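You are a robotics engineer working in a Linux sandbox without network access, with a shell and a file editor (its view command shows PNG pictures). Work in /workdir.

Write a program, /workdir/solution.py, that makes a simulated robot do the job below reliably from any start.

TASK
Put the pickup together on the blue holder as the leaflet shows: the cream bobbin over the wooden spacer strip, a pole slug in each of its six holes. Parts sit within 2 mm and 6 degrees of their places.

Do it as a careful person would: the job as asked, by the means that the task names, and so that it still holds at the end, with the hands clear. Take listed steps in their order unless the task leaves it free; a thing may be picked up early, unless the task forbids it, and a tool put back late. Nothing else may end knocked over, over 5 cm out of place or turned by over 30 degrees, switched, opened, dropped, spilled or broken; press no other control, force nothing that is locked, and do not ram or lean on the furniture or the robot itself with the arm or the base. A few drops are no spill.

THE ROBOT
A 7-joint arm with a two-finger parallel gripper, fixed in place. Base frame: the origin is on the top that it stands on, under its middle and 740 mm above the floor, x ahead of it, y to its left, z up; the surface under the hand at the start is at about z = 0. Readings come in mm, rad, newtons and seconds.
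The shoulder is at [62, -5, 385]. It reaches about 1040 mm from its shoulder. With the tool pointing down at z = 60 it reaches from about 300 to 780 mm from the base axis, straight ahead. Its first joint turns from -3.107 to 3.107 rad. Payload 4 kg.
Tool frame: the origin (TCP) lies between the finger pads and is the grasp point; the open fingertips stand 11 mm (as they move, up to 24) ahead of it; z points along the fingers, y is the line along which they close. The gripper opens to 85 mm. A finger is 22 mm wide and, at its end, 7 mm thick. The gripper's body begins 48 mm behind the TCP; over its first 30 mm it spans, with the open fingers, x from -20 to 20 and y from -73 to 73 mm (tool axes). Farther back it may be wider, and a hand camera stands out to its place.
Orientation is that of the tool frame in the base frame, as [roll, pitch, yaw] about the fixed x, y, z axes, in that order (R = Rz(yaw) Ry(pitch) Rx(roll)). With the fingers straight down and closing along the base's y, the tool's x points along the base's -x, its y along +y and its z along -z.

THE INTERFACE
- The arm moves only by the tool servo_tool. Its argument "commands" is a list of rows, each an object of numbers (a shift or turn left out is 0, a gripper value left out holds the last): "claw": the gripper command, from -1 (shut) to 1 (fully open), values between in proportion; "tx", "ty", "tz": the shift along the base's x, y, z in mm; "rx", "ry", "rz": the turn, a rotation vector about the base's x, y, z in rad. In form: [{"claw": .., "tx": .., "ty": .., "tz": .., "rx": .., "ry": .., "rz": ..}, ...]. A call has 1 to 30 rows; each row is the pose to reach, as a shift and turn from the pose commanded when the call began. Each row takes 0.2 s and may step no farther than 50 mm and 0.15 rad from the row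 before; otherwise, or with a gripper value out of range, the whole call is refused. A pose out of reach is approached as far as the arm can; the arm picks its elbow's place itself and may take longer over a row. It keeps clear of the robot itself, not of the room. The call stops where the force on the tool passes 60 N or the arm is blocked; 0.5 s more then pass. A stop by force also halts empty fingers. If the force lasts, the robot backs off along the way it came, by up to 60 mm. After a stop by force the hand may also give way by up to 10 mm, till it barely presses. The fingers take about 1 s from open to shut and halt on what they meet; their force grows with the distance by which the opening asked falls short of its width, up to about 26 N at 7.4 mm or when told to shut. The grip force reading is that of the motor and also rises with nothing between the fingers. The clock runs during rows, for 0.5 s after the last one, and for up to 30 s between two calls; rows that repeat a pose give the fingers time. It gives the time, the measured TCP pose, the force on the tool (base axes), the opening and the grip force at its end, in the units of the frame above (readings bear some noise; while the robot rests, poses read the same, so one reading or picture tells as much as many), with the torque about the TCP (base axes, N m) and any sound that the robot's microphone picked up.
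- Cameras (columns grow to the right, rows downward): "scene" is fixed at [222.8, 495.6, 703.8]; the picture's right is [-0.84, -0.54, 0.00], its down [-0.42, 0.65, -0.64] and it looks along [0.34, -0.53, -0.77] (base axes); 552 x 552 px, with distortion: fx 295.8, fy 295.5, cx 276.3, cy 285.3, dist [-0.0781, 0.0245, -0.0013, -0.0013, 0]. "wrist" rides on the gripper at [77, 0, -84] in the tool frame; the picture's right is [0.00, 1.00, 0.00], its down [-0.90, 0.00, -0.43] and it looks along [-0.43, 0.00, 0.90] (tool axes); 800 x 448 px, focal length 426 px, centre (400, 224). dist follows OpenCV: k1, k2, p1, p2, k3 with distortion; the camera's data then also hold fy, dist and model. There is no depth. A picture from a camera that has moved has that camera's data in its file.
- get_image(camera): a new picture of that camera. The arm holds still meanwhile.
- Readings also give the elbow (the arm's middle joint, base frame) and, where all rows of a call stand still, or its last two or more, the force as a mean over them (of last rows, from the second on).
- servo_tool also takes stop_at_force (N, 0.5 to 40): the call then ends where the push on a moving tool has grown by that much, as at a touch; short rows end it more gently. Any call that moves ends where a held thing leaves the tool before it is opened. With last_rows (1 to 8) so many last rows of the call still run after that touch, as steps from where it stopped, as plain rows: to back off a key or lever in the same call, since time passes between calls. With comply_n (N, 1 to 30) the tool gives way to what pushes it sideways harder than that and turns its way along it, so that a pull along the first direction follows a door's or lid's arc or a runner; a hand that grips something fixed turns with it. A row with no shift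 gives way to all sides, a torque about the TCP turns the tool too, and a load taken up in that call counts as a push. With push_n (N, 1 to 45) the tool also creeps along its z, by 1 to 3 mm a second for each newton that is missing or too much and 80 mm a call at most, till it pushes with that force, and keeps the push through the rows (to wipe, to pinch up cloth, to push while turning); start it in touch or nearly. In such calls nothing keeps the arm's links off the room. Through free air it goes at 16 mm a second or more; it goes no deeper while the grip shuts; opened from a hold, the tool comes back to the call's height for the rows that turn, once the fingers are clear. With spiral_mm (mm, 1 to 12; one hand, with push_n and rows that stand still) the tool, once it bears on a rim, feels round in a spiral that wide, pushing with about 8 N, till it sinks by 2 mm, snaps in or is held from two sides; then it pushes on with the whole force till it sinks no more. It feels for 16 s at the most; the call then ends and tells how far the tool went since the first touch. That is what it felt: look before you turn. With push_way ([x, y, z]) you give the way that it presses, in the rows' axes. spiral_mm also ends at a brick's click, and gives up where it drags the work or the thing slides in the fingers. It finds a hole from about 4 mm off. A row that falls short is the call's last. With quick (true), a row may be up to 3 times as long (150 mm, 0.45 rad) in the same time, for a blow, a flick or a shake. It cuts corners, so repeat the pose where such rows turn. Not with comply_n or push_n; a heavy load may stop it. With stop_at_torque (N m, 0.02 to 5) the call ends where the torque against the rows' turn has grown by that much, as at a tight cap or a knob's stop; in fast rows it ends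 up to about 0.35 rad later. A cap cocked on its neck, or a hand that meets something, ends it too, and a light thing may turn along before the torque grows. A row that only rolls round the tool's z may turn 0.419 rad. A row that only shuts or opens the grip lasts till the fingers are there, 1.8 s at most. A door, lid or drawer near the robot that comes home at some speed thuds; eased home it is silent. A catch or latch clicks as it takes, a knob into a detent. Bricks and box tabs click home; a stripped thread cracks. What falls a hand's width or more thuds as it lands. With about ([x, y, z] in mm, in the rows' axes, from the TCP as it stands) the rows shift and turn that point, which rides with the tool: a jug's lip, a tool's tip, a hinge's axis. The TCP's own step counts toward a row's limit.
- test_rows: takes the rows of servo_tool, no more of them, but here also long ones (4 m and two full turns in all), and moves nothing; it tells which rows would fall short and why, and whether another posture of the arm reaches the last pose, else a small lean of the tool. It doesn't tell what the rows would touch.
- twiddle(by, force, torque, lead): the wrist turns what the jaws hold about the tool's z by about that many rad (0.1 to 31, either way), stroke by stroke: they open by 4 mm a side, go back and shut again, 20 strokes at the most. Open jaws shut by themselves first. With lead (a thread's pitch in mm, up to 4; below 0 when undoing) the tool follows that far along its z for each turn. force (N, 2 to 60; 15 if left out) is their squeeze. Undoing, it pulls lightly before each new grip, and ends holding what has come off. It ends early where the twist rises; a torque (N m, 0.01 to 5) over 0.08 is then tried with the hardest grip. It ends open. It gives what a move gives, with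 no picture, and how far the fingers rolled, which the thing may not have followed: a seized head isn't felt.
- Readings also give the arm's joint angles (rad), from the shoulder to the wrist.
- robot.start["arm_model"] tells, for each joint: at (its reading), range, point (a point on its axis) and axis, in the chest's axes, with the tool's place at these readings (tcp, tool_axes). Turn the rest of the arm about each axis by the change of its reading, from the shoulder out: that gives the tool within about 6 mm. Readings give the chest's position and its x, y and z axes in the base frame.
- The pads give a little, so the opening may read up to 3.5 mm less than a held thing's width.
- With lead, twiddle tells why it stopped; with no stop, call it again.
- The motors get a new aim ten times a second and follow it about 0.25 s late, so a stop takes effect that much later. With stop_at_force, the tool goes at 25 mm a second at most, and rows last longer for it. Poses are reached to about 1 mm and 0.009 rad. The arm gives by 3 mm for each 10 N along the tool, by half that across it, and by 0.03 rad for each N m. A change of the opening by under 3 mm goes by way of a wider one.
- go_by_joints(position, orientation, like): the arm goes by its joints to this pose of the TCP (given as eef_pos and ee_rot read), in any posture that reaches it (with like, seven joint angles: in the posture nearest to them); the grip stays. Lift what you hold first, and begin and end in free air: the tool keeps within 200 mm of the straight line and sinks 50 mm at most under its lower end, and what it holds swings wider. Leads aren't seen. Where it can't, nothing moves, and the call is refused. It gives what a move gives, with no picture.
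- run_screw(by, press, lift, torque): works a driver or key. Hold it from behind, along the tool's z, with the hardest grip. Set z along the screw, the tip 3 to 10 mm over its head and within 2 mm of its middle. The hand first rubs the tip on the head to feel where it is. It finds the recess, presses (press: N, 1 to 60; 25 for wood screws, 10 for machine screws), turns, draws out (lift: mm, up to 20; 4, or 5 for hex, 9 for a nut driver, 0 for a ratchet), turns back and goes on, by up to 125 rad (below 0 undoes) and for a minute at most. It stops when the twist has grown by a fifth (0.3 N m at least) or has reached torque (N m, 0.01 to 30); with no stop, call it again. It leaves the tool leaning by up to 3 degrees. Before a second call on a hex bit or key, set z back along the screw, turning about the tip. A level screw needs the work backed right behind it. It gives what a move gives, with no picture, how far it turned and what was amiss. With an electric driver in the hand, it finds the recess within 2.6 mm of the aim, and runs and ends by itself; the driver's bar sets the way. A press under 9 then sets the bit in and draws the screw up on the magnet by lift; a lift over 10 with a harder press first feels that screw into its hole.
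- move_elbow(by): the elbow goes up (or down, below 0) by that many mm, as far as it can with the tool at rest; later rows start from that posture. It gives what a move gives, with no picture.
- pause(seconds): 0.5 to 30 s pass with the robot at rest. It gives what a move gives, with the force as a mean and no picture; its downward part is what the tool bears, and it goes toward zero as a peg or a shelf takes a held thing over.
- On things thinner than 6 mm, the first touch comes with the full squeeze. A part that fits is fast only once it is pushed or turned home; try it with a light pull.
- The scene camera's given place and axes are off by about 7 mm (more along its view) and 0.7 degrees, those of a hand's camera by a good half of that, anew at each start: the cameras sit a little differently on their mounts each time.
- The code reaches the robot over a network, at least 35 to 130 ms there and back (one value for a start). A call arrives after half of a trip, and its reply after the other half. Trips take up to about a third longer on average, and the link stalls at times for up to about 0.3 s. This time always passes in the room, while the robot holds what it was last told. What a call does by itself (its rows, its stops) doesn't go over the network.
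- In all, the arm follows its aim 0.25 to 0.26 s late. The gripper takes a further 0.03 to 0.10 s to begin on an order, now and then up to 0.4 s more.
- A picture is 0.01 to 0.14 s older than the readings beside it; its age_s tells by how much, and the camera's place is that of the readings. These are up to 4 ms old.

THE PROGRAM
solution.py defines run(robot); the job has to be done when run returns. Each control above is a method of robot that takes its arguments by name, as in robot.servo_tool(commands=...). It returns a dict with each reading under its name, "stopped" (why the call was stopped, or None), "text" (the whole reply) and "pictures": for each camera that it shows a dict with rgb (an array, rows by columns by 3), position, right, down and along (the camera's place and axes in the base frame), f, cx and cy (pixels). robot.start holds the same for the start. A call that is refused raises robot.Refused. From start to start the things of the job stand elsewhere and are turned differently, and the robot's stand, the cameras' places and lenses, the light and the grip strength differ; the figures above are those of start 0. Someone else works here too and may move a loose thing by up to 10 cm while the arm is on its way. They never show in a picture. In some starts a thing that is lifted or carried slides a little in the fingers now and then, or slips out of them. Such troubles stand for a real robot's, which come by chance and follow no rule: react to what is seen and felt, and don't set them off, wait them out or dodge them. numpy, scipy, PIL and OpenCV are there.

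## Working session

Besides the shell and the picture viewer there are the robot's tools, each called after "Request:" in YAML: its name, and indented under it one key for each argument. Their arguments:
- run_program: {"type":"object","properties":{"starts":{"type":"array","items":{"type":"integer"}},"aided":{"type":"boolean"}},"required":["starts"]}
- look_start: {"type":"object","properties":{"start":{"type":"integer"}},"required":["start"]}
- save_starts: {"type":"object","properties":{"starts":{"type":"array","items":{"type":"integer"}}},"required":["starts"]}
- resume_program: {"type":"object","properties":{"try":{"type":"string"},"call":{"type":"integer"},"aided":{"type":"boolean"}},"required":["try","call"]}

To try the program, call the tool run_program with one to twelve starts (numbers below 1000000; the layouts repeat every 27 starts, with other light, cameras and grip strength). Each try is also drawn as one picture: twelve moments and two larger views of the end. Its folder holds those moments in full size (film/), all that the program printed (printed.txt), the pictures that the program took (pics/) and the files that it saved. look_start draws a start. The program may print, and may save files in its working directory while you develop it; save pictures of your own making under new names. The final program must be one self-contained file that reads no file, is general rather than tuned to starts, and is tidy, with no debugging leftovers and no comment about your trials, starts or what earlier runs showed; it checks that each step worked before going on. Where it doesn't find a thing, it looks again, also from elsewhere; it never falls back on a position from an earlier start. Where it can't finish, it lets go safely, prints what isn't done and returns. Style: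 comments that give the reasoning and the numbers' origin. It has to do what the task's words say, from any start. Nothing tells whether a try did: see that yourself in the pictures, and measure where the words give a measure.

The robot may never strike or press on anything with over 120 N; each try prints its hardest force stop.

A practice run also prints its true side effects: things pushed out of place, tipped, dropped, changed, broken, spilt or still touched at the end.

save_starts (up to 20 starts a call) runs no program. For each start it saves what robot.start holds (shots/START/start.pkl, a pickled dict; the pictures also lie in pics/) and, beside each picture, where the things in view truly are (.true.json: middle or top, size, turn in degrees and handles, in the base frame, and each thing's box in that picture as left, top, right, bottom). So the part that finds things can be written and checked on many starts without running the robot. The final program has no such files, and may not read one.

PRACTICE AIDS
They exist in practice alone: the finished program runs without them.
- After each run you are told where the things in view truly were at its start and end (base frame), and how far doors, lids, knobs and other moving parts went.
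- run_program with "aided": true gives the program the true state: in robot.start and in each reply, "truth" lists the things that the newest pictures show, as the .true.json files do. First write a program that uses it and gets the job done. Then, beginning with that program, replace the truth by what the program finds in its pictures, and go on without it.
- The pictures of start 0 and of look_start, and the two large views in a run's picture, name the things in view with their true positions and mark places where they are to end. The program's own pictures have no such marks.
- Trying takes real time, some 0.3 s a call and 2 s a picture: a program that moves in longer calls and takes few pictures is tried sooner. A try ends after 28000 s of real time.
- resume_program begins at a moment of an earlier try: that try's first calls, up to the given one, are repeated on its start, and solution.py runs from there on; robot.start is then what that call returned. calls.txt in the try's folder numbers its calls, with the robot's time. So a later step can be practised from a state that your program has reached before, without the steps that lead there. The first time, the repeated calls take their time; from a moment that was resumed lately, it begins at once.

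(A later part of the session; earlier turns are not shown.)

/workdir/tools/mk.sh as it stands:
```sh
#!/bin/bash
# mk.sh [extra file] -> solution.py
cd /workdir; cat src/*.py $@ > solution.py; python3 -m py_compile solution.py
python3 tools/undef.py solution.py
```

```bash
cd /workdir; cat src/l_job.py
```

```text
# ---------------------------------------------------------------------------------------------
# The job.
# ---------------------------------------------------------------------------------------------

# Where to aim beside a seat, try by try, along the tool's x and y. A part goes in from 0.7 mm
# off; the fingers centre it in y, so that x is the less sure.
PECKS = ((0, 0), (0, 0), (0.7, 0), (-0.7, 0), (0, 0.7), (0, -0.7), (1.4, 0), (-1.4, 0))


class Job:
    def __init__(self, robot):
        self.scene = robot.start["pictures"]["scene"]
        self.bench = Bench(robot)
        self.hand = self.bench.hand
        self.terrain = None
        self.parts = []
        self.ghosts = []       # what looked like a part from afar, but not from close by
        self.failed = []       # tool poses from which a part couldn't be taken
        self.carried = None    # the part in the fingers
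        self.held = None       # its pose in the tool's frame
        self.lost = None       # where a part has gone missing
        self.searches = 0      # of the whole bench, in vain

    # ----- looking -----

    def explore(self):
        bench = self.bench
        bench.holder = find_holder(bench, self.scene)
        bench.tall += [(BACK, bench.holder), (ANY_EASEL, bench.holder)]
        views = measure_holder(bench) + survey(bench)
        calibrate_on_holder(bench, views, (3, 2, 1.5, 1.5))
        self.terrain = Terrain(bench.holder, views)
        bench.tall[-1] = self.terrain.easel() or bench.tall[-1]
        for kind in (BASEPLATE, BLACK, WHITE, SPACER, MAGNET, SLUG):
            self.take_stock(kind, views)

    def take_stock(self, kind, views):
        """Lists the missing parts of a kind that the views seem to show, and gives them."""
        missing = (6 if kind is SLUG else 1) - sum(part.kind is kind for part in self.parts)
        known = self.parts + [ghost for ghost in self.ghosts if ghost.kind is kind]
        if missing <= 0:
            return []
        found = (find_slugs(self.terrain, views, known)[:missing] if kind is SLUG
                 else list(filter(None, [find_part(self.terrain, kind, views, known)])))
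        self.parts += found
        return found

    def around(self, part):
        return self.terrain.around(part.pose, [p for p in self.parts if p is not part])

    def open_hand(self, width=OPEN):
        """Sets the empty fingers to a width, high enough for their tips to touch nothing."""
        hand = self.hand
        if abs(hand.width - width) > 1.5:
            tips = self.bench.fingertips(hand.pose, width)[:, 2].min()
            rise = CRUISE - min(tips, self.bench.lowest(hand.pose))
            if rise > 3:
                self.bench.travel(shifted(hand.pose, rise * UP), 0)
            hand.grip(width)

    def close_views(self, part):
        """Pictures of a part from above, and aslant from both of its long sides."""
        self.open_hand()
        along = yaw_and_tilt(self.hand.pose)[0]
        if part.kind is not SLUG:
            along = heading(part.pose) + np.pi * (np.cos(heading(part.pose) - along) < 0)
        views = [self.bench.look_at(part.middle, 175, slanted(along + direction, slant))
                 for direction, slant in ((1.1, 0.5), (0, 0.1), (-1.1, 0.5))]
        return [view for view in views if view]

    def track(self, base, views, others=()):
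        """Measures the part that the next one goes on: the pickup has play on its pins."""
        seated = [part for part in self.parts if part.seated]
        others = [*others, *(part.solid for part in seated if part is not base)]
        shape, spread = base.kind.shape, [0.7, 0.7, 0.02, 2e-4, 2e-4, 0.01]
        score, now = best_fit(shape, [base.pose], views, (6, 4, 3, 2, 1.5, 1.5), others, spread)[0]
        if score < 0.5:
            starts = [now] + [base.pose @ pose([x, y, 0]) for x in (-1, 0, 1) for y in (-1, 0, 1)]
            score, now = best_fit(shape, starts, views, (3, 2, 1.5, 1.5), others, spread)[0]
        print(f"  base {score:.2f}", f6(offset(base.pose, now)))  # DEV
        if score < 0.2:
            raise Setback(f"the {base.kind.name} isn't seen where it was")
        before = base.pose
        for part in {base, *seated}:
            part.pose = nudge(now, offset(before, part.pose))
        self.terrain.build_ground(self.parts)

    def locate(self, part, base):
        """Measures a part from close by. If it isn't there, it is struck off the list."""
        views = self.close_views(part)
        if np.linalg.norm((part.middle - base.middle)[:2]) < 40:
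            self.track(base, views, [part.solid])
        refit = refit_slug if part.kind is SLUG else refit_part
        found = refit(self.terrain, part, views, self.around(part))
        print(f"  refit {part.kind.name} {part.score:.2f}>{found.score:.2f} moved",  # DEV
              offset(part.pose, found.pose)[:3].round(1), f"lean {np.degrees(lean(found.pose)):.1f}", dev_true(self, found))  # DEV
        if len(views) < 2 or found.score < part.kind.least:
            self.parts.remove(part)
            return False
        part.pose, part.score = found.pose, found.score
        self.terrain.carve(views, part.middle, 75)
        return True

    def search(self, kind, base, views):
        """Looks for missing parts in new pictures; gives the first that close ones bear out."""
        self.terrain.carve(views, base.middle, 700)
        for _ in range(3):
            found = self.take_stock(kind, views)
            print("  search", len(views), [(p.middle.round(), round(p.score, 2)) for p in found])  # DEV
            if not found:
                break
            if self.locate(found[0], base):
                return found[0]
            self.ghosts.append(found[0])
            self.parts = [part for part in self.parts if part not in found]
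        return None

    def fetch(self, kind, base, last):
        """A loose part of the kind, newly measured: the one last handled, if it is there."""
        bench = self.bench
        while True:
            if self.lost is not None:
                place, self.lost = self.lost * [1, 1, 0], None
                self.open_hand()
                part = self.search(kind, base, look_round(bench, place, 70))
                if part:
                    return part
            loose = [part for part in self.parts if part.kind is kind and not part.seated]
            if not loose:
                break
            part = max(loose, key=lambda p: (p is last) + p.score - 0.3 * p.lies - 0.4 * p.troubles)
            if self.locate(part, base):
                return part
            self.lost = part.middle
        self.open_hand()
        for wide in (False, True):
            part = self.search(kind, base, survey(bench, wide))
            if part:
                return part
        self.ghosts.clear()
        self.searches += 1
        raise Setback("it wasn't found")

    # ----- handling -----

    def steer(self, T, rounds):
        """Brings the tool over T, as the camera's data tell its place; tells of a touch.

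        Each call ends with its own scatter of 0.25 mm, so that the misses are averaged rather
        than chased. The arm ignores very short moves; each correction goes with a step down.
        """
        hand = self.hand
        for count in range(1, rounds + 1):
            if count > 1:
                hand.look()
            if hand.feel([*(T[:2, 3] - hand.pose[:2, 3]) / count, -1], 2):
                return True
        return False

    def sighted(self, part, plan, reaches):
        """Corrects the plan by a picture from between the fingers; tells how well it matches."""
        view = self.hand.look()
        upright = np.abs(part.pose[2, :3]) > 0.7
        spread = np.r_[np.where(upright, 0.05, 0.7), np.where(upright, 0.003, 0.001)]
        score, T = best_fit(part.kind.shape, [part.pose], [view], reaches, self.around(part),
                            spread)[0]
        shift = (apply(T, part.kind.middle) - part.middle) * [1, 1, 0] * (score > 0.3)
        part.pose, plan.tool = shifted(part.pose, shift), shifted(plan.tool, shift)
        print(f"  sighted {score:.2f}", (shift @ plan.tool[:3, :3]).round(2), "tool off", offset(plan.tool, view.tool)[:3].round(2))  # DEV
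        return score

    def pick(self, part, plan):
        hand = self.hand
        self.open_hand(plan.opening)
        # The way down lies between the pads, and starts with the tips over the part.
        line = plan.tool[:3, 1]
        out = unit(UP - line[2] * line)
        top = apply(part.pose, part.kind.shape.skin)[:, 2].max()
        clear = (top + 7 - self.bench.fingertips(plan.tool, plan.opening)[:, 2].min()) / out[2]
        self.bench.travel(shifted(plan.tool, clear * out))
        self.failed.append(plan.tool)
        if self.sighted(part, plan, (3, 2, 1.5, 1.5)) < 0.4 * part.kind.least:
            raise Setback("it isn't under the fingers")
        # To get under the middle of a lying slug, the pads go down till they touch the ground.
        # So they do by a thin part that leans, whose edges' heights are less sure.
        deeper = 2 * (part.lies or part.kind.size[2] < 5 and part.tilt > 0.03)
        if not self.steer(shifted(plan.tool, (clear - 1) * out), 2):
            hand.feel((plan.tool[2, 3] - deeper - hand.pose[2, 3]) / out[2] * out, 2)
        self.sighted(part, plan, (2, 1.5))
        if (hand.pose[:3, 3] - plan.tool[:3, 3]) @ out > 1.5:
            hand.go(shifted(hand.pose, clear * out), 15)
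            raise Setback("the fingers met something beside it")
        # The fingers bring the part to their middle.
        self.carried, self.held = part, inv(hand.pose) @ plan.tool @ plan.held
        self.held[1, 3] = plan.held[1, 3]
        hand.grip(0)
        print(f"  shut {hand.width:.1f}", hand.reply["wrist_force"])  # DEV
        self.terrain.clear(part)
        hand.go(shifted(hand.pose, (clear + 5) * out), 10)
        print(f"  grip {hand.width:.1f} for {plan.width:.1f}")  # DEV
        if not self.holding(plan):
            self.carried = part if hand.width > 0.6 else None
            raise Setback("the fingers didn't get it")
        self.failed.pop()
        part.troubles, part.placed = 0, False

    def holding(self, plan):
        """The pads give, so that the opening may read up to 3.5 mm less than the part's width."""
        return max(plan.width - 4.5, 0.6) < self.hand.width < plan.width + 3

    def in_hand(self, view):
        """Measures where the part is between the fingers. It may have slid down in them."""
        shape, T = self.carried.kind.shape, view.tool @ self.held
        if self.carried.kind is SLUG:
            # It mirrors its surroundings too much for more; a slide along it does no harm.
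            score, found = best_fit(shape, [T], [view], (2, 1.5), (),
                                    [0.15, 0.15, 0.05, 0.005, 0.005, 0.002])[0]
            better = 0  # DEV
            slid = found  # DEV
        else:
            spread = [0.7, 0.7, 0.2, 0.005, 0.005, 0.03]
            score, found = best_fit(shape, [T], [view], (4, 3, 2, 1.5, 1.5), (), spread)[0]
            spread[2:5] = 0.7, 0.03, 0.03
            starts = [shifted(T, -down * UP) for down in (0, 1.5, 3, 4.5, 6, 8)]
            better, slid = best_fit(shape, starts, [view], (4, 3, 2, 1.5, 1.5), (), spread)[0]
            if better > score + 0.1:
                found = slid
        print(f"  in hand {score:.2f}", f6(offset(T, found)), f"| {better:.2f}", f6(offset(T, slid)), dev_true(self, Part(self.carried.kind, found, 0), view.tool))  # DEV
        self.held = inv(view.tool) @ found

    def aim(self, plan, base):
        """The tool's pose for the goal, from one picture of the part and of what it goes on."""
        if not self.holding(plan):
            raise Setback("it slipped out of the fingers")
        view = self.hand.look()
        self.in_hand(view)
        if plan.goal.seat:
            before = base.pose
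            self.track(base, [view], [(self.carried.kind.shape, view.tool @ self.held)])
            plan.goal.pose = nudge(base.pose, offset(before, plan.goal.pose))
        return plan.goal.pose @ inv(self.held)

    def carry(self, T):
        """Takes the tool to T, with the part that it holds as high as the fingers would go."""
        hand = self.hand
        hanging = apply(hand.pose @ self.held, self.carried.kind.shape.skin)[:, 2].min()
        self.bench.travel(T, CRUISE + max(self.bench.lowest(hand.pose) - hanging, 0))

    def put(self, plan, base):
        """Carries the part to the plan's goal and lets go of it there."""
        hand, goal, kind = self.hand, plan.goal, self.carried.kind
        entry = kind.entry if goal.seat else plan.lift
        self.carry(shifted(goal.pose @ inv(self.held), (entry + 13) * UP))
        T = self.aim(plan, base)
        for peck in PECKS:
            hand.go(shifted(T, (entry + 6) * UP), 10)
            T = self.aim(plan, base) @ pose([*peck, 0])
            # Down till the part meets its seat, or the fingers its neighbours.
            if not (goal.seat and self.steer(T, 3)):
                hand.feel((T[2, 3] + plan.lift - 1.8 - hand.pose[2, 3]) * UP)
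            hand.look()
            high = hand.pose[2, 3] - T[2, 3]
            print("  put", peck, (hand.pose[:3, 3] - T[:3, 3]).round(2), hand.stopped is not None, f"lift {plan.lift:.1f}", hand.reply["wrist_force"])  # DEV
            if high < kind.drop + 0.3 or not goal.seat:
                self.carried.pose = (goal.pose if goal.seat else
                                     shifted(hand.pose @ self.held, -high * UP))
                self.carried.placed = goal.seat
                return self.let_go()
            # A touch higher up than anything stands shows that the part has slid down.
            if high > entry + 1:
                self.held = inv(hand.pose) @ shifted(hand.pose @ self.held, (entry - high) * UP)
                T = shifted(T, (high - entry) * UP)
            hand.feel(3 * UP, 3, 20)
        raise Setback("it didn't go in")

    def let_go(self):
        hand, line = self.hand, self.hand.pose[:3, 1]
        hand.grip(hand.width + RELEASE)
        self.carried = None
        hand.go(shifted(hand.pose, 25 * unit(UP - line[2] * line)), 8)

    def drag(self, planner, shift, flush=-np.inf):
        """Presses lightly on a part's top with the shut fingers, and draws it along.

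        If they get down to the flush height, the part is left where it is; tells whether so.
        """
        hand, T = self.hand, planner.press(shift)
        print("  drag", shift.round(1), T is not None)  # DEV
        if T is None:
            raise Setback("the fingers have no room at it")
        self.open_hand(0)
        self.bench.travel(shifted(T, 7 * UP))
        touched = hand.feel(-20 * UP)
        height = self.bench.fingertips(hand.look().tool)[:, 2].min()
        print(f"  felt {height - flush:.2f}")  # DEV
        if touched and height > flush:
            hand.rub(shift)
            planner.part.pose = shifted(planner.part.pose, 0.8 * shift)
        hand.go(shifted(hand.pose, 25 * UP), 10)
        return touched and height <= flush

    def recover(self, plan):
        """After a setback: puts back what is still in the fingers, and gets them clear."""
        hand, part = self.hand, self.carried
        if part and hand.width > 0.6:
            with suppress(Setback):
                self.carry(shifted(plan.tool, 12 * UP))
        if part and hand.width > 0.6:
            hand.feel((BOARD_TOP - hand.pose[2, 3]) * UP, 2, 4)
            part.pose = hand.pose @ self.held
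            self.failed.append(plan.tool)
        elif part:
            self.parts.remove(part)
            self.lost = hand.pose[:3, 3]
        if part:
            self.let_go()
        self.rise()

    def rise(self):
        """Takes the hand straight up to the height at which it touches nothing."""
        hand = self.hand
        for _ in range(2):
            lack = CRUISE - self.bench.lowest(hand.pose)
            if lack > 3:
                hand.go(shifted(hand.pose, lack * UP), 20)

    # ----- the steps -----

    def fit_in(self, kind, base, seat):
        """Gets a part of a kind into a seat, which is given in the frame of the part under it."""
        part, plan, coaxed, misfits, self.searches = None, None, 0, 0, 0
        unsure = False
        for _ in range(20):
            try:
                print(f"== {kind.name} call {self.hand.robot.calls} t {self.hand.reply['clock']:.0f}")  # DEV
                part = unsure and self.in_seat(kind, base, seat) or self.fetch(kind, base, part)
                goal, unsure = base.pose @ seat, False
                miss = self.miss(part, goal)
                planner = Planner(self.bench, self.terrain, part, self.parts, self.failed)
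                sits = self.sits(part, miss)
                if not sits and coaxed < 3 and self.all_but_in(part, miss):
                    coaxed += 1
                    if not self.coax(planner, goal, miss):
                        continue
                elif not sits:
                    part.troubles += 1
                    plan = self.plan_for(planner, goal, misfits)
                    if plan:
                        self.pick(part, plan)
                        misfits += plan.goal.seat
                        self.put(plan, base)
                        coaxed = 0
                    continue
                # It rests on level faces, which tells its height better than the pictures do.
                part.pose, part.seated = goal @ pose([*miss[:2], 0], rot_z(miss[5])), True
                self.terrain.build_ground(self.parts)
                return part
            except Setback as setback:
                print(f"{kind.name}: {setback}")
                self.recover(plan)
                unsure = kind is SLUG or self.lost is not None
                if part in self.parts and part.troubles > 2 and part.score < kind.least + 0.1:
                    self.parts.remove(part)
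                    self.ghosts.append(part)
                if self.searches == 2:
                    break
        raise Setback(f"the {kind.name} couldn't be put in")

    def in_seat(self, kind, base, seat):
        """The part that is in a seat, or None. One that slipped may have fallen in by itself."""
        part = Part(kind, base.pose @ seat, 0)
        part.placed = True
        self.parts.append(part)
        if not self.locate(part, base):
            return None
        self.parts = [other for other in self.parts
                      if other is part or np.linalg.norm(other.middle - part.middle) > 3
                      or other.kind is not kind]
        self.lost = None
        return part

    def plan_for(self, planner, goal, misfits):
        """How to take a part to its seat or a stopover. If it is hemmed in, it is drawn clear."""
        part, kind = planner.part, planner.part.kind
        # A lying slug is stood up first, since its place in the pads' corners is unsure. Any part
        # that leans is laid flat first, once it has failed to go in.
        spins = np.arange(4 * (not part.lies)) * np.pi / 2 if kind is SLUG else [0]
        doubt = 4.0 * misfits * (part.tilt > 0.1)
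        plan = planner.plan([Goal(goal @ pose(turn=rot_z(spin)) @ turn, kind.drop, doubt, True)
                             for turn in kind.turns for spin in spins] + planner.stopovers())
        if plan is None:
            # Drawn along on the pickup, it would take the other parts with it.
            if self.terrain.read(self.terrain.ground, part.middle) > BOARD_TOP + 20:
                raise Setback("the fingers have no room at it")
            self.drag(planner, planner.way_out())
        if plan: print(f"  plan cost {plan.cost:.2f} goal {plan.goal.cost} w {plan.width:.1f} open {plan.opening:.1f} tip", apply(inv(plan.held), [0, 0, tip_ahead(plan.width)]).round(1), f"lift {plan.lift:.1f} lean {np.degrees(np.arccos(min(1, -plan.tool[2, 2]))):.0f}")  # DEV
        return plan

    def miss(self, part, goal):
        """The step from a seat to the part, whichever way round it lies."""
        T = min((part.pose @ turn for turn in part.kind.turns),
                key=lambda T: lean(T) if part.kind is SLUG else np.linalg.norm(offset(goal, T)[3:]))
        if part.kind is SLUG:
            T = pose(T[:3, 3], swing(UP, T[:3, 2]) @ goal[:3, :3])
        if np.linalg.norm(offset(goal, T)[:3]) < 30: print("  miss", f6(offset(goal, T)))  # DEV
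        return offset(goal, T)

    def sits(self, part, miss):
        """Whether the pictures show a part in its seat, within the task's 2 mm and 6 degrees.

        The dark magnet's height reads up to 2.5 mm too high, so that it has to be felt. The
        spacer's roll reads up to 0.09 rad where there is none.
        """
        roll = 0.17 if part.kind is SPACER else 0.07
        return (part.kind is not MAGNET and np.hypot(*miss[:2]) < 1.8 and -2.5 < miss[2] < 1.5
                and (np.abs(miss[3:]) < [roll, 0.03, 0.07]).all())

    def all_but_in(self, part, miss):
        """Whether a push could seat a part. The magnet can slide along its slot."""
        along = 25 if part.kind is MAGNET else 4
        return np.hypot(miss[0] / along, miss[1] / 4) < 1 and miss[2] < 10 and abs(miss[5]) < 0.15

    def coax(self, planner, goal, miss):
        """Draws a part toward its seat, away from the end or side that is up.

        Tells whether it was the magnet, and already flush with the keeper bar and the spacer.
        """
        astray = miss[:2] + [-20 * miss[4], 3 * miss[3]]
        flush = -np.inf
        if planner.part.kind is MAGNET and np.hypot(*miss[:2]) < 2.5:
            flush = goal[2, 3] + MAGNET.size[2] + 0.8
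        # The pads give by about 1 mm before the part follows.
        return self.drag(planner, goal[:3, :2] @ -(astray + unit(astray)), flush)

    def build(self):
        """The leaflet's steps in their order."""
        self.explore()
        print([(p.kind.name, round(float(p.score), 2)) for p in self.parts])  # DEV
        holder = Part(HOLDER_KIND, self.bench.holder, 1)
        plate = self.fit_in(BASEPLATE, holder, pose([0, 0, HOLDER_TOP]))
        spacer = self.fit_in(SPACER, plate, pose([0, PIN_Y, PLATE_TOP]))
        slot = (offset(plate.pose, spacer.pose)[1] - PIN_Y - 0.1) / 2
        self.fit_in(MAGNET, plate, pose([0, slot, PLATE_TOP]))
        self.fit_in(BLACK, plate, pose([0, -PIN_Y, PLATE_TOP + 4]))
        cream = self.fit_in(WHITE, plate, pose([0, PIN_Y, PLATE_TOP + 4]))
        slugs = {}
        for _ in range(2):
            todo = [x for x in HOLE_XS if x not in slugs or not slugs[x].seated]
            for x in todo:
                slugs[x] = self.fit_in(SLUG, cream, pose([x, 0, 0]))
            if todo:
                self.inspect(cream)

    def inspect(self, cream):
        """A last look at the whole, in case a later step has undone an earlier one."""
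        views = self.close_views(cream)
        self.track(cream, views)
        for part in self.parts:
            if not part.seated or part.kind in (SPACER, MAGNET):   # these two are covered now
                continue
            others = [other.solid for other in self.parts if other.seated and other is not part]
            if part.kind is SLUG:
                part.seated = filled(views, part.pose)
            else:
                score, T = best_fit(part.kind.shape, [part.pose], views, (4, 3, 2, 1.5), others)[0]
                part.seated = score > 0.3 and self.sits(part, offset(part.pose, T))
                print(f"  last {part.kind.name} {score:.2f}", f6(offset(part.pose, T)), f6(offset(self.bench.holder, T)))  # DEV

    def left_to_do(self):
        """The names of the parts that aren't known to be in their seats."""
        names = [kind.name for kind in (BASEPLATE, SPACER, MAGNET, BLACK, WHITE, *[SLUG] * 6)]
        for part in self.parts:
            if part.seated:
                names.remove(part.kind.name)
        return names

    def leave(self):
        """Sets down what the fingers may still hold, and takes the open hand clear."""
        if self.carried:
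            self.hand.feel((BOARD_TOP - self.hand.pose[2, 3]) * UP, 2, 4)
            self.let_go()
        self.rise()
        self.open_hand()


def run(robot):
    job = Job(robot)
    try:
        job.build()
    except Setback as setback:
        print(f"Stopped: {setback}.")
    with suppress(Setback):
        job.leave()
    names = job.left_to_do()
    print("Not in place: " + ", ".join(names) + "." if names else "The pickup is put together.")
```

```bash
cd /workdir; cat tools/dev_run.py tools/spy.py tools/lg.sh; tools/mk.sh tools/spy.py tools/dev_run.py; cat src/j_search.py
```

```text
_run=run
def run(robot):
    robot=Spy(robot); t=time.time(); jobs=[]
    out=open('out.txt','w')
    import builtins
    def pr(*a,**k):
        builtins.print(*a,file=out,flush=True)
        if a and not str(a[0]).startswith((' ','=','[')): builtins.print(*a)
    globals()['print']=pr
    init=Job.__init__
    def keep(s,r): init(s,r); jobs.append(s)
    Job.__init__=keep
    try:
        _run(robot); print('t',round(time.time()-t),'cpu',round(time.process_time()),'calls',robot.calls)
    except Exception: print(traceback.format_exc()[-600:])
    finally: dump(jobs[0].bench,robot)

import pickle, time, traceback
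np.set_printoptions(precision=2,suppress=True,linewidth=200)
class Spy:
    def __init__(s,robot): s.r=robot; s.truth={}; s.last={}; s.start=robot.start; s.Refused=robot.Refused; s.note(robot.start); s.calls=0
    def note(s,g):
        for t in g.get('truth',[]) or []:
            s.truth[(t['name'],tuple(t['centre']))]=t; s.last[t['name']]=t
        if 'truth' in g: s.now=g['truth']
        return g
    def __getattr__(s,k):
        f=getattr(s.r,k)
        def call(**a):
            s.calls+=1
            g=s.note(f(**a))
            if g.get('stopped') and 'stop_at_force' not in a: print('  STOP',s.calls,k,g['stopped'][:90],np.round(g['eef_pos']))
            if 'elbow' in g and g['elbow'][2]<330: print('  LOW ELBOW',s.calls,k,np.round(g['elbow']))
            return g
        return call
ALL=[]
_look=Hand.look
def _logged(self):
    v=_look(self); ALL.append(dict(jpg=cv2.imencode(".jpg",v.rgb,[cv2.IMWRITE_JPEG_QUALITY,98,cv2.IMWRITE_JPEG_SAMPLING_FACTOR,cv2.IMWRITE_JPEG_SAMPLING_FACTOR_444])[1],given=v.given,f=v.f,centre=v.centre,width=v.width,tag=self.robot.calls,truth=[t for t in getattr(self.robot,'now',[]) if any(k in t['name'] for k in ('slug','bobbin','magnet','spacer','baseplate'))])); return v
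Hand.look=_logged
def dump(bench,spy,name='log.pkl',**more):
    pickle.dump(dict(log=ALL,truth=list(spy.truth.values()),holder=bench.holder,mount=bench.hand.mount_error,**more),open(name,'wb'))
def f6(o): return f'{o[:3].round(2)} {np.degrees(o[3:]).round(1)}'
NAMES={'baseplate':('pickup baseplate',11),'spacer strip':('spacer strip',2),'magnet':('bar magnet',2),'black bobbin':('black bobbin',6.5),'cream bobbin':('cream bobbin',6),'pole slug':('pole slug',7)}
def dev_true(job,part,frame=np.eye(4)):
    name,z=NAMES[part.kind.name]; c=apply(part.pose,[0,0,z])
    L=[t for t in getattr(job.hand.robot,'now',[]) if t['name']==name]
    if not L: return 'T:none'
    t=min(L,key=lambda t:np.linalg.norm(t['centre']-c))
    return f"T:{((t['centre']-c)@frame[:3,:3]).round(1)} tilt {t['tilt']}"
#!/bin/bash
# lg.sh run from-pattern lines
sed -n "/$2/,\$p" /workdir/runs/$1/out.txt | grep -v "^\[" | sed 's/pole slug/slug/; s/\[ */[/g; s/  */ /g; s/ *\]/]/g; s/np.float64//g; s/array//g; s/-0\. /0 /g; s/0\. /0 /g' | cut -c1-150 | head -${3:-60}
UNDEFINED x in top
UNDEFINED out in top
UNDEFINED back in top
UNDEFINED sphere in top
UNDEFINED k in top


# ---------------------------------------------------------------------------------------------
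# Finding parts: their colour tells where to try, their edges in several pictures decide.
# ---------------------------------------------------------------------------------------------

class Part:
    def __init__(self, kind, T, score):
        self.kind, self.pose, self.score = kind, T, score
        self.placed = False    # let go over its seat
        self.seated = False    # and seen to be in it
        self.troubles = 0      # tries since it was last in the fingers

    @property
    def middle(self):
        return apply(self.pose, self.kind.middle)

    @property
    def lies(self):
        """Whether it is a slug that has fallen over."""
        return self.kind is SLUG and abs(self.pose[2, 2]) < 0.7

    @property
    def tilt(self):
        """How far it is from the right way up."""
        return min(lean(self.pose @ turn) for turn in self.kind.turns)

    @property
    def solid(self):
        return self.kind.shape, self.pose


def suits(colours, tinted):
    """For each tint, from 0 to 1, how well it suits one of the colours."""
    return np.max([np.prod([within(tinted[..., k], *ranges[k], soft)
                            for k, soft in enumerate((0.03, 0.04, 0.15))], 0)
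                   for ranges in colours], 0)


def coloured(terrain, kind, view):
    return suits(kind.tints, terrain.tinted(view)) * terrain.over_bench(view)


def tints_at(terrain, view, points, others):
    """The picture's tints at points, less the wood's; nan where they aren't to be seen."""
    flat = points.reshape(-1, 3)
    pixels, shown = view.shows(flat)
    for shape, place in others:
        shown[shown] = ~shape.hides(apply(inv(place), flat[shown]), apply(inv(place), view.eye))
    tinted = tints(sample(view.image, pixels)) - terrain.wood
    # The floor is grey too; it counts as wood.
    tinted *= terrain.over_bench(view, *pixels.T)[:, None]
    return np.where(shown[:, None], tinted, np.nan).reshape(points.shape)


def mean_seen(votes, least, otherwise=0.0):
    """The mean of the votes that aren't nan, made up to at least so many with another value."""
    count = np.isfinite(votes).sum()
    return (np.nansum(votes) + otherwise * max(least - count, 0)) / max(count, least)


def best_views(views, kind, T, count):
    """The views that show a part at T whole and near, from as many sides as may be."""
    middle, points, chosen = apply(T, kind.middle), apply(T, kind.shape.skin[::9]), []
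    merits = {view: view.shows(points)[1].mean() ** 2 / np.linalg.norm(view.eye - middle)
              for view in views}
    while len(chosen) < count and max(merits.values(), default=0) > 0:
        chosen.append(max(merits, key=merits.get))
        del merits[chosen[-1]]
        for view in merits:
            apart = np.linalg.norm(unit(view.eye - middle) - unit(chosen[-1].eye - middle))
            merits[view] *= min(1, 0.5 + apart)
    return chosen


def peaks(score, count, apart, least):
    """Row and column of the highest peaks that are so many cells apart."""
    score = score.copy()
    for _ in range(count):
        row, column = np.unravel_index(score.argmax(), score.shape)
        if score[row, column] < least:
            return
        yield row, column
        cv2.circle(score, (int(column), int(row)), apart, -1, -1)


def open_cells(terrain, parts, grow):
    """The cells of the bench that no known loose part covers."""
    free = terrain.on_bench.copy()
    for part in parts:
        if not part.seated:
            free &= ~terrain.outline(apply(part.pose, part.kind.shape.skin), grow)[::2, ::2]
    return free


def likely_poses(terrain, kind, views, parts):
    """Level poses in which a patch of the kind's colour has the kind's size, the best first."""
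    length, width, height = kind.size
    # A long part rests on the highest ground under it.
    points = terrain.grid.copy()
    points[..., 2] = ndimage.maximum_filter(points[..., 2], 12) + height
    votes, seen = gather(views, lambda view: coloured(terrain, kind, view), points)
    votes = votes / np.maximum(seen, 1.5) * open_cells(terrain, parts, 1)
    y, x = np.mgrid[-50:51:2, -50:51:2]
    yaws, scores = np.arange(72) * np.pi / 36, []
    # The second half turn is for the part on its side.
    for yaw in yaws:
        beyond = np.maximum(np.abs(x * np.cos(yaw) + y * np.sin(yaw)) - length / 2,
                            np.abs(y * np.cos(yaw) - x * np.sin(yaw))
                            - (width if yaw < 3.14 else height) / 2)
        inside, around = np.clip(0.5 - beyond / 2, 0, 1), (beyond > 2) & (beyond < 7)
        scores.append(cv2.filter2D(votes, -1, inside / inside.sum() - around / around.sum())
                      * (1 if yaw < 3.14 else 0.7))
    for row, column in peaks(np.max(scores, 0), 8, 14, 0.08):
        yaw = yaws[np.argmax([score[row, column] for score in scores])]
        yield pose(points[row, column] - height * UP, rot_z(heading(terrain.holder) + yaw))


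def attitudes(terrain, kind, T):
    """Poses about a level one: as it is, then leaning on something, on its side or upside down."""
    middle = apply(T, kind.middle)
    for roll, pitch in ((0, 0), (0, 0.15), (0, -0.15), (0.45, 0), (-0.45, 0), (0.9, 0), (-0.9, 0),
                        (1.57, 0), (-1.57, 0), (3.14, 0)):
        for yaw in (0, np.pi) if len(kind.turns) == 1 else (0,):
            R = T[:3, :3] @ rot_z(yaw) @ rot_y(pitch) @ rot_x(roll)
            start = pose(middle - R @ kind.middle, R)
            # By an edge, it isn't known yet whether the part lies on the upper or lower level.
            points = apply(start, kind.shape.skin)
            ground = terrain.read(terrain.ground, points)
            low, high = ground.min() - points[:, 2].min(), (ground - points[:, 2]).max()
            for rise in (low, high) if high - low > 3 else (high,):
                yield shifted(start, rise * UP)


def likeness(terrain, kind, T, views, others):
    """From 0 to 1, how well edges and colours bear out that a part of the kind is at T."""
    def colour(shares, along=0):
        points = apply(T, kind.middle + kind.size * np.array(shares) + [along, 0, 0])
        return np.array([suits(kind.tints, tints_at(terrain, view, points, others))
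                         for view in views])

    inner = colour([(x, y, z) for x in np.linspace(-0.4, 0.4, 11) for y in (-0.3, 0.3)
                    for z in (0, 0.4)])
    # A longer thing or a shadow of the same colour goes on beyond the ends.
    beyond = kind.shape.skin[:, 0].max() + 7
    ends = [mean_seen(colour([(0, y, 0.4) for y in (-0.2, 0, 0.2)], s * beyond), 3, 0.5)
            for s in (1, -1)]
    # Nothing lies under the bench's top, or in something else.
    skin = apply(T, kind.shape.skin)
    sunk = terrain.ground.min() - skin[:, 2].min()
    for shape, place in others:
        sunk = max(sunk, -np.percentile(shape.distance(apply(inv(place), skin[::5])), 5))
    return (match(kind.shape, T, views, others, 1.5 * kind.size[0]) * within(sunk, -np.inf, 2.5, 3)
            * min(1, 0.2 + mean_seen(inner, 44)) * (1 - 0.4 * max(ends)))


def best_fit(shape, starts, views, reaches, others, spread=None):
    """Fits from each start; gives (match, pose) of each, the best first."""
    poses = [fit(shape, start, views, reaches, others, spread=spread) for start in starts]
    return sorted(((match(shape, T, views, others), T) for T in poses), key=lambda f: -f[0])


def polish(shape, T, views, others):
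    """A fit can catch on a neighbouring edge; starts a little aside get it out of that."""
    steps = np.diag([3, 2.5, 2.5, 0.2, 0.06, 0.06])
    score, T = best_fit(shape, [T], views, (4, 3, 2, 2, 1.5, 1.5), others)[0]
    for _ in range(3):
        starts = [nudge(T, sign * step) for step in steps for sign in (1, -1)]
        better, found = best_fit(shape, starts, views, (4, 3, 2, 1.5), others)[0]
        if better < score + 0.02:
            break
        score, T = best_fit(shape, [found], views, (1.5, 1.5), others)[0]
    return T


def fit_any_way(terrain, kind, T, views, others):
    """The best pose near T, however the part may lie. The right way up is the likeliest."""
    def merit(found):
        return found[0] - 0.08 * (Part(kind, found[1], 0).tilt > 1.2)

    shape, tries = kind.shape, []
    for start in attitudes(terrain, kind, T):
        start = fit(shape, start, views[:3], (9, 7, 5), others,
                    spread=[10, 10, 2, 0.005, 0.005, 0.5])
        tries += best_fit(shape, [start], views[:3], (5, 3, 2), others)
        if len(tries) >= 4 and max(score for score, _ in tries) > 0.62:
            break
    starts = [found for _, found in sorted(tries, key=merit)[-4:]]
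    tries = sorted(best_fit(shape, starts, views, (4, 3, 2, 1.5), others), key=merit)
    if tries[-1][0] > 0.25:
        polished = [polish(shape, T, views[:4], others) for _, T in tries[-2:]]
        tries = [(match(shape, T, views, others), T) for T in polished]
    return max(tries, key=merit)[1]


def find_part(terrain, kind, views, parts):
    """The best of the places where a long part may be, or None."""
    best = None
    for T in likely_poses(terrain, kind, views, parts):
        near = best_views(views, kind, T, 5)
        others = terrain.around(T, parts)
        T = fit_any_way(terrain, kind, T, near, others)
        part = Part(kind, T, likeness(terrain, kind, T, near, others))
        if part.score > (best.score if best else 0.3):
            best = part
        if part.score > 0.55:
            break
    return best


def slug_poses(foot):
    """A slug over a point of the ground: standing, and lying in any of eight directions."""
    lying = [rot_z(k * np.pi / 8) @ rot_y(np.pi / 2) for k in range(8)]
    return [pose(foot)], [pose(foot + SLUG_RADIUS * UP - R @ SLUG.middle, R) for R in lying]


def slug_likeness(terrain, T, views, others):
    """A slug's sides mirror the ground, but the top of a standing one is a grey spot, and along
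    a lying one runs a grey streak. Unlike other things' edges, these end on all four sides."""
    standing, middle = abs(T[2, 2]) > 0.7, apply(T, SLUG.middle)
    stations, lanes = np.meshgrid([-1, 0, 1], np.linspace(-1.6, 1.6, 5), indexing="ij")
    long, wide, end = (1, 0.5, 5) if standing else (5, 1, 10.5)
    zones = np.array([np.dstack([x + length * stations, y + wide * lanes]) for x, y, length in (
        (0, 0, long), (0, 6, long), (0, -6, long), (end, 0, 1), (-end, 0, 1))])
    votes = [np.zeros((7, 0))]
    for view in views:
        sight = unit(middle - view.eye)
        across = unit(np.cross(sight, T[:3, 0 if standing else 2]))
        if standing:
            points = middle + 7.2 * UP + zones @ [np.cross(across, sight), across]
            points[0, ..., 2] = middle[2] + 7.2
        else:
            points = middle - SLUG_RADIUS * sight + zones @ [T[:3, 2], across]
        # Known parts that show beside it don't count: the sides' points are put behind those.
        for shape, place in others[2:]:
            behind = view.eye + 1.3 * (points[1:] - view.eye)
            covered = shape.hides(apply(inv(place), behind.reshape(-1, 3)),
                                  apply(inv(place), view.eye)).reshape(4, 3, 5)
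            points[1:][covered] = behind[covered]
        tinted = tints_at(terrain, view, points, others)
        vote = np.fmax.reduce(suits(SLUG.tints, tinted), 2)
        if not standing:
            # Where there is no streak, most of it is a third darker than the wood on both sides.
            light = np.sort(tinted[..., 2])[..., 2]
            ground = np.fmin.reduce(light[1:3].mean(1))
            darker = within(light - ground, -1.5, -0.3, 0.2) * within(ground, -0.7, 1, 0.2)
            vote[[0, 3, 4]] = np.fmax(vote, 0.8 * darker)[[0, 3, 4]]
        votes.append(np.vstack([vote, np.fmax.reduce(suits([GREEN], tinted[1:3]), 2)]))
    spot, *sides, left, right = np.hstack(votes)
    # On the green mailer's rim there is a white tab of about a slug's length.
    tab = abs(mean_seen(left, 1) - mean_seen(right, 1)) * (not standing)
    # One side may have a grey neighbour.
    sides = np.sort([mean_seen(side, 3, 0.3) for side in sides]) @ [0, 0, 0.65, 0.35]
    # The ends and screws of bigger things look much alike, but have no free air round them.
    ring = middle + [rot_z(k * np.pi / 8) @ [9, 0, 0] for k in range(16)]
    taken = terrain.read(terrain.clutter, ring) > terrain.read(terrain.ground, ring) + 6
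    for shape, place in others:
        taken &= shape.distance(apply(inv(place), ring)) > 4
    return (match(SLUG.shape, T, views, others, 60) * max(mean_seen(spot, 6) - sides, 0)
            * max(1 - 1.5 * taken.mean(), 0.5) * (1 - 0.55 * tab))


def fit_slug(terrain, starts, views, others):
    """A slug either stands or lies on something level; only the mailer's 2 mm aren't known."""
    standing = abs(starts[0][2, 2]) > 0.7
    spread = [5, 5, 1, 0.002, 0.002, 0.002] if standing else [1, 5, 5, 0.5, 0.002, 0.002]
    _, T = best_fit(SLUG.shape, starts, views, (5, 4, 3, 2), others, spread)[0]
    # The ends of a lying one are too short to draw the fit to them from afar.
    poses = [fit(SLUG.shape, T @ pose(along * UP), views, (3, 2, 1.5, 1.5), others,
                 spread=spread) for along in ((0,) if standing else (0, 3, -3, 6, -6))]
    return max((Part(SLUG, T, slug_likeness(terrain, T, views, others)) for T in poses),
               key=lambda part: part.score)


def find_slugs(terrain, views, parts):
    """All that look like slugs, the likeliest first. Their sides mirror what is about, but the
    top of a standing one is grey, and so is a streak along the back of a lying one."""
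    grey = {view: coloured(terrain, SLUG, view) for view in views}
    odd = {view: np.maximum(grey[view], 0.6 - terrain.bare(view)) * terrain.over_bench(view)
           for view in views}
    # The print on the boxes has grey spots too, and so have the guitar's metal parts.
    tall = terrain.clutter[::2, ::2] > terrain.grid[..., 2] + 6
    free = open_cells(terrain, parts, 2) * (1 - cv2.blur(tall.astype(np.float32), (11, 11)))
    found = []
    for lying, (images, height) in enumerate(((grey, SLUG_LENGTH), (odd, 1.6 * SLUG_RADIUS))):
        votes, seen = gather(views, images.get, terrain.grid + height * UP)
        votes = votes / np.maximum(seen, 2)
        spot = cv2.GaussianBlur(votes, (0, 0), 0.8) - cv2.blur(votes, (9, 9))
        for row, column in peaks(spot * free, 50, 3, 0.05):
            starts = slug_poses(terrain.grid[row, column])[lying]
            near = best_views(views, SLUG, starts[0], 5)
            found.append(fit_slug(terrain, starts, near, terrain.around(starts[0], parts)))
    slugs = []
    for part in sorted(found, key=lambda part: -part.score):
        if part.score > 0.15 and all(np.linalg.norm(part.middle - s.middle) > 7 for s in slugs):
            slugs.append(part)
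    return slugs


def bedded(terrain, shape, T, views, others):
    """A level pose set down on the ground, if it is near it.

    The shadow at a part's foot hides its lowest edges, so that it seems up to 1 mm too high.
    """
    gap = terrain.gap_under(shape, T)
    if abs(gap) > 1.6:
        return T
    upright = np.abs(T[2, :3]) > 0.7
    return fit(shape, shifted(T, -gap * UP), views, (2, 1.5, 1.5), others,
               spread=np.r_[np.where(upright, 0.01, 2), np.where(upright, 0.1, 1e-4)])


def screws_seen(T, views):
    """Whether the black bobbin's screw heads are on the face where its pose T has them.

    Both faces have the same outline, but the heads are over twice as bright as the flange.
    """
    votes = 0
    for view in views:
        facing = unit(apply(inv(T), view.eye) - BLACK.middle)[2]
        z = 12.7 if facing > 0 else -0.7
        heads, flange = (view.shows(apply(T, [(x, y, z) for x in HOLE_XS for y in ys]))
                         for ys in ((-1.2, 1.2), (-6.5, 6.5)))
        if abs(facing) > 0.25 and min(heads[1].sum(), flange[1].sum()) > 5:
            heads, flange = (np.median(sample(view.image, pixels[shown])) + 0.03
                             for pixels, shown in (heads, flange))
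            votes += facing * np.clip(np.log(heads / flange) - 0.25, -0.25, 0.5)
    return votes >= 0


def refit_part(terrain, part, views, others):
    """A long part as close pictures show it near where it was thought to be."""
    kind, shape = part.kind, part.kind.shape
    score, T = best_fit(shape, [part.pose], views, (6, 4, 3, 2, 1.5, 1.5), others)[0]
    if score < 0.62:
        T = polish(shape, T, views, others)
    if match(shape, T, views, others) < 0.45:
        R = rot_z(heading(part.pose))
        any_way = fit_any_way(terrain, kind, pose(part.middle - kind.middle, R), views, others)
        T = max(T, any_way, key=lambda found: match(shape, found, views, others))
    if kind is BASEPLATE:
        # Only the keeper bar tells its ends apart.
        turned = polish(shape, T @ pose(turn=rot_z(np.pi)), views, others)
        T = max(T, turned, key=lambda found: match(shape, found, views, others))
    if kind is BLACK and not screws_seen(T, views):
        T = fit(shape, T @ WHITE.turns[2], views, (4, 3, 2, 1.5, 1.5), others)
    # Shadows make a thin part seem to lean a little. Lying level is the likelier, if it fits.
    face = np.abs(T[2, :3]).argmax()
    R = swing(T[:3, face] * np.sign(T[2, face]), UP) @ T[:3, :3]
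    spread = np.r_[5, 5, 5, np.where(np.arange(3) == face, 0.5, 1e-4)]
    score, level = best_fit(shape, [pose(apply(T, kind.middle) - R @ kind.middle, R)], views,
                            (3, 2, 1.5, 1.5), others, spread)[0]
    found = Part(kind, T, likeness(terrain, kind, T, views, others))
    if score > match(shape, T, views, others) - 0.05:
        found.pose = bedded(terrain, shape, level, views, others)
    return found


def refit_slug(terrain, part, views, others):
    """A slug as close pictures show it near where it was thought to be."""
    T = part.pose @ SLUG.turns[int(part.pose[2, 2] < -0.7)]
    if part.placed:
        # In its hole it shows hardly more than its top. If it stuck on the way down, its sides show.
        spread = [2, 2, 1, 0.002, 0.002, 0.002]
        score, high = best_fit(SLUG.shape, [pose(T[:3, 3] + rise * UP) for rise in (3, 6, 9, 12)],
                               views, (4, 3, 2, 1.5, 1.5), others, spread)[0]
        print(f"  stuck? {score:.2f}", (high - T)[:3, 3].round(1), filled(views, T))  # DEV
        if score > 0.5 and high[2, 3] > T[2, 3] + 2.5:
            return Part(SLUG, high, score)
        return Part(SLUG, T, float(filled(views, T)))
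    if T[2, 2] > 0.7:
        gap = terrain.gap_under(SLUG.shape, T)
        starts = [pose(T[:3, 3] - drop * UP) for drop in ((gap,) if abs(gap) < 4 else (0, gap))]
    else:
        starts = [pose(part.middle - R @ SLUG.middle, R) for R in
                  [rot_z(np.arctan2(T[1, 2], T[0, 2]) + turn) @ rot_y(np.pi / 2)
                   for turn in (0, 0.3, -0.3)]]
    found = fit_slug(terrain, starts, views, others)
    found.pose = bedded(terrain, SLUG.shape, found.pose, views, others)
    return found


def filled(views, T):
    """Whether there is a slug in the cream bobbin's hole at T.

    An empty hole has at most 0.3 of the flange's brightness, a slug's top at least 0.5.
    """
    top = apply(T, [(x, y, SLUG_LENGTH) for x in (-0.8, 0.8) for y in (-0.8, 0.8)])
    flange = apply(T, [(x, y, 12) for x in (-3, 0, 3) for y in (-6, 6)])
    ratios = [sample(view.image, view.project(top)[0]).mean()
              / np.median(sample(view.image, view.project(flange)[0]))
              for view in views if view.shows(top)[1].all()]
    return len(ratios) > 0 and np.median(ratios) > 0.42
```

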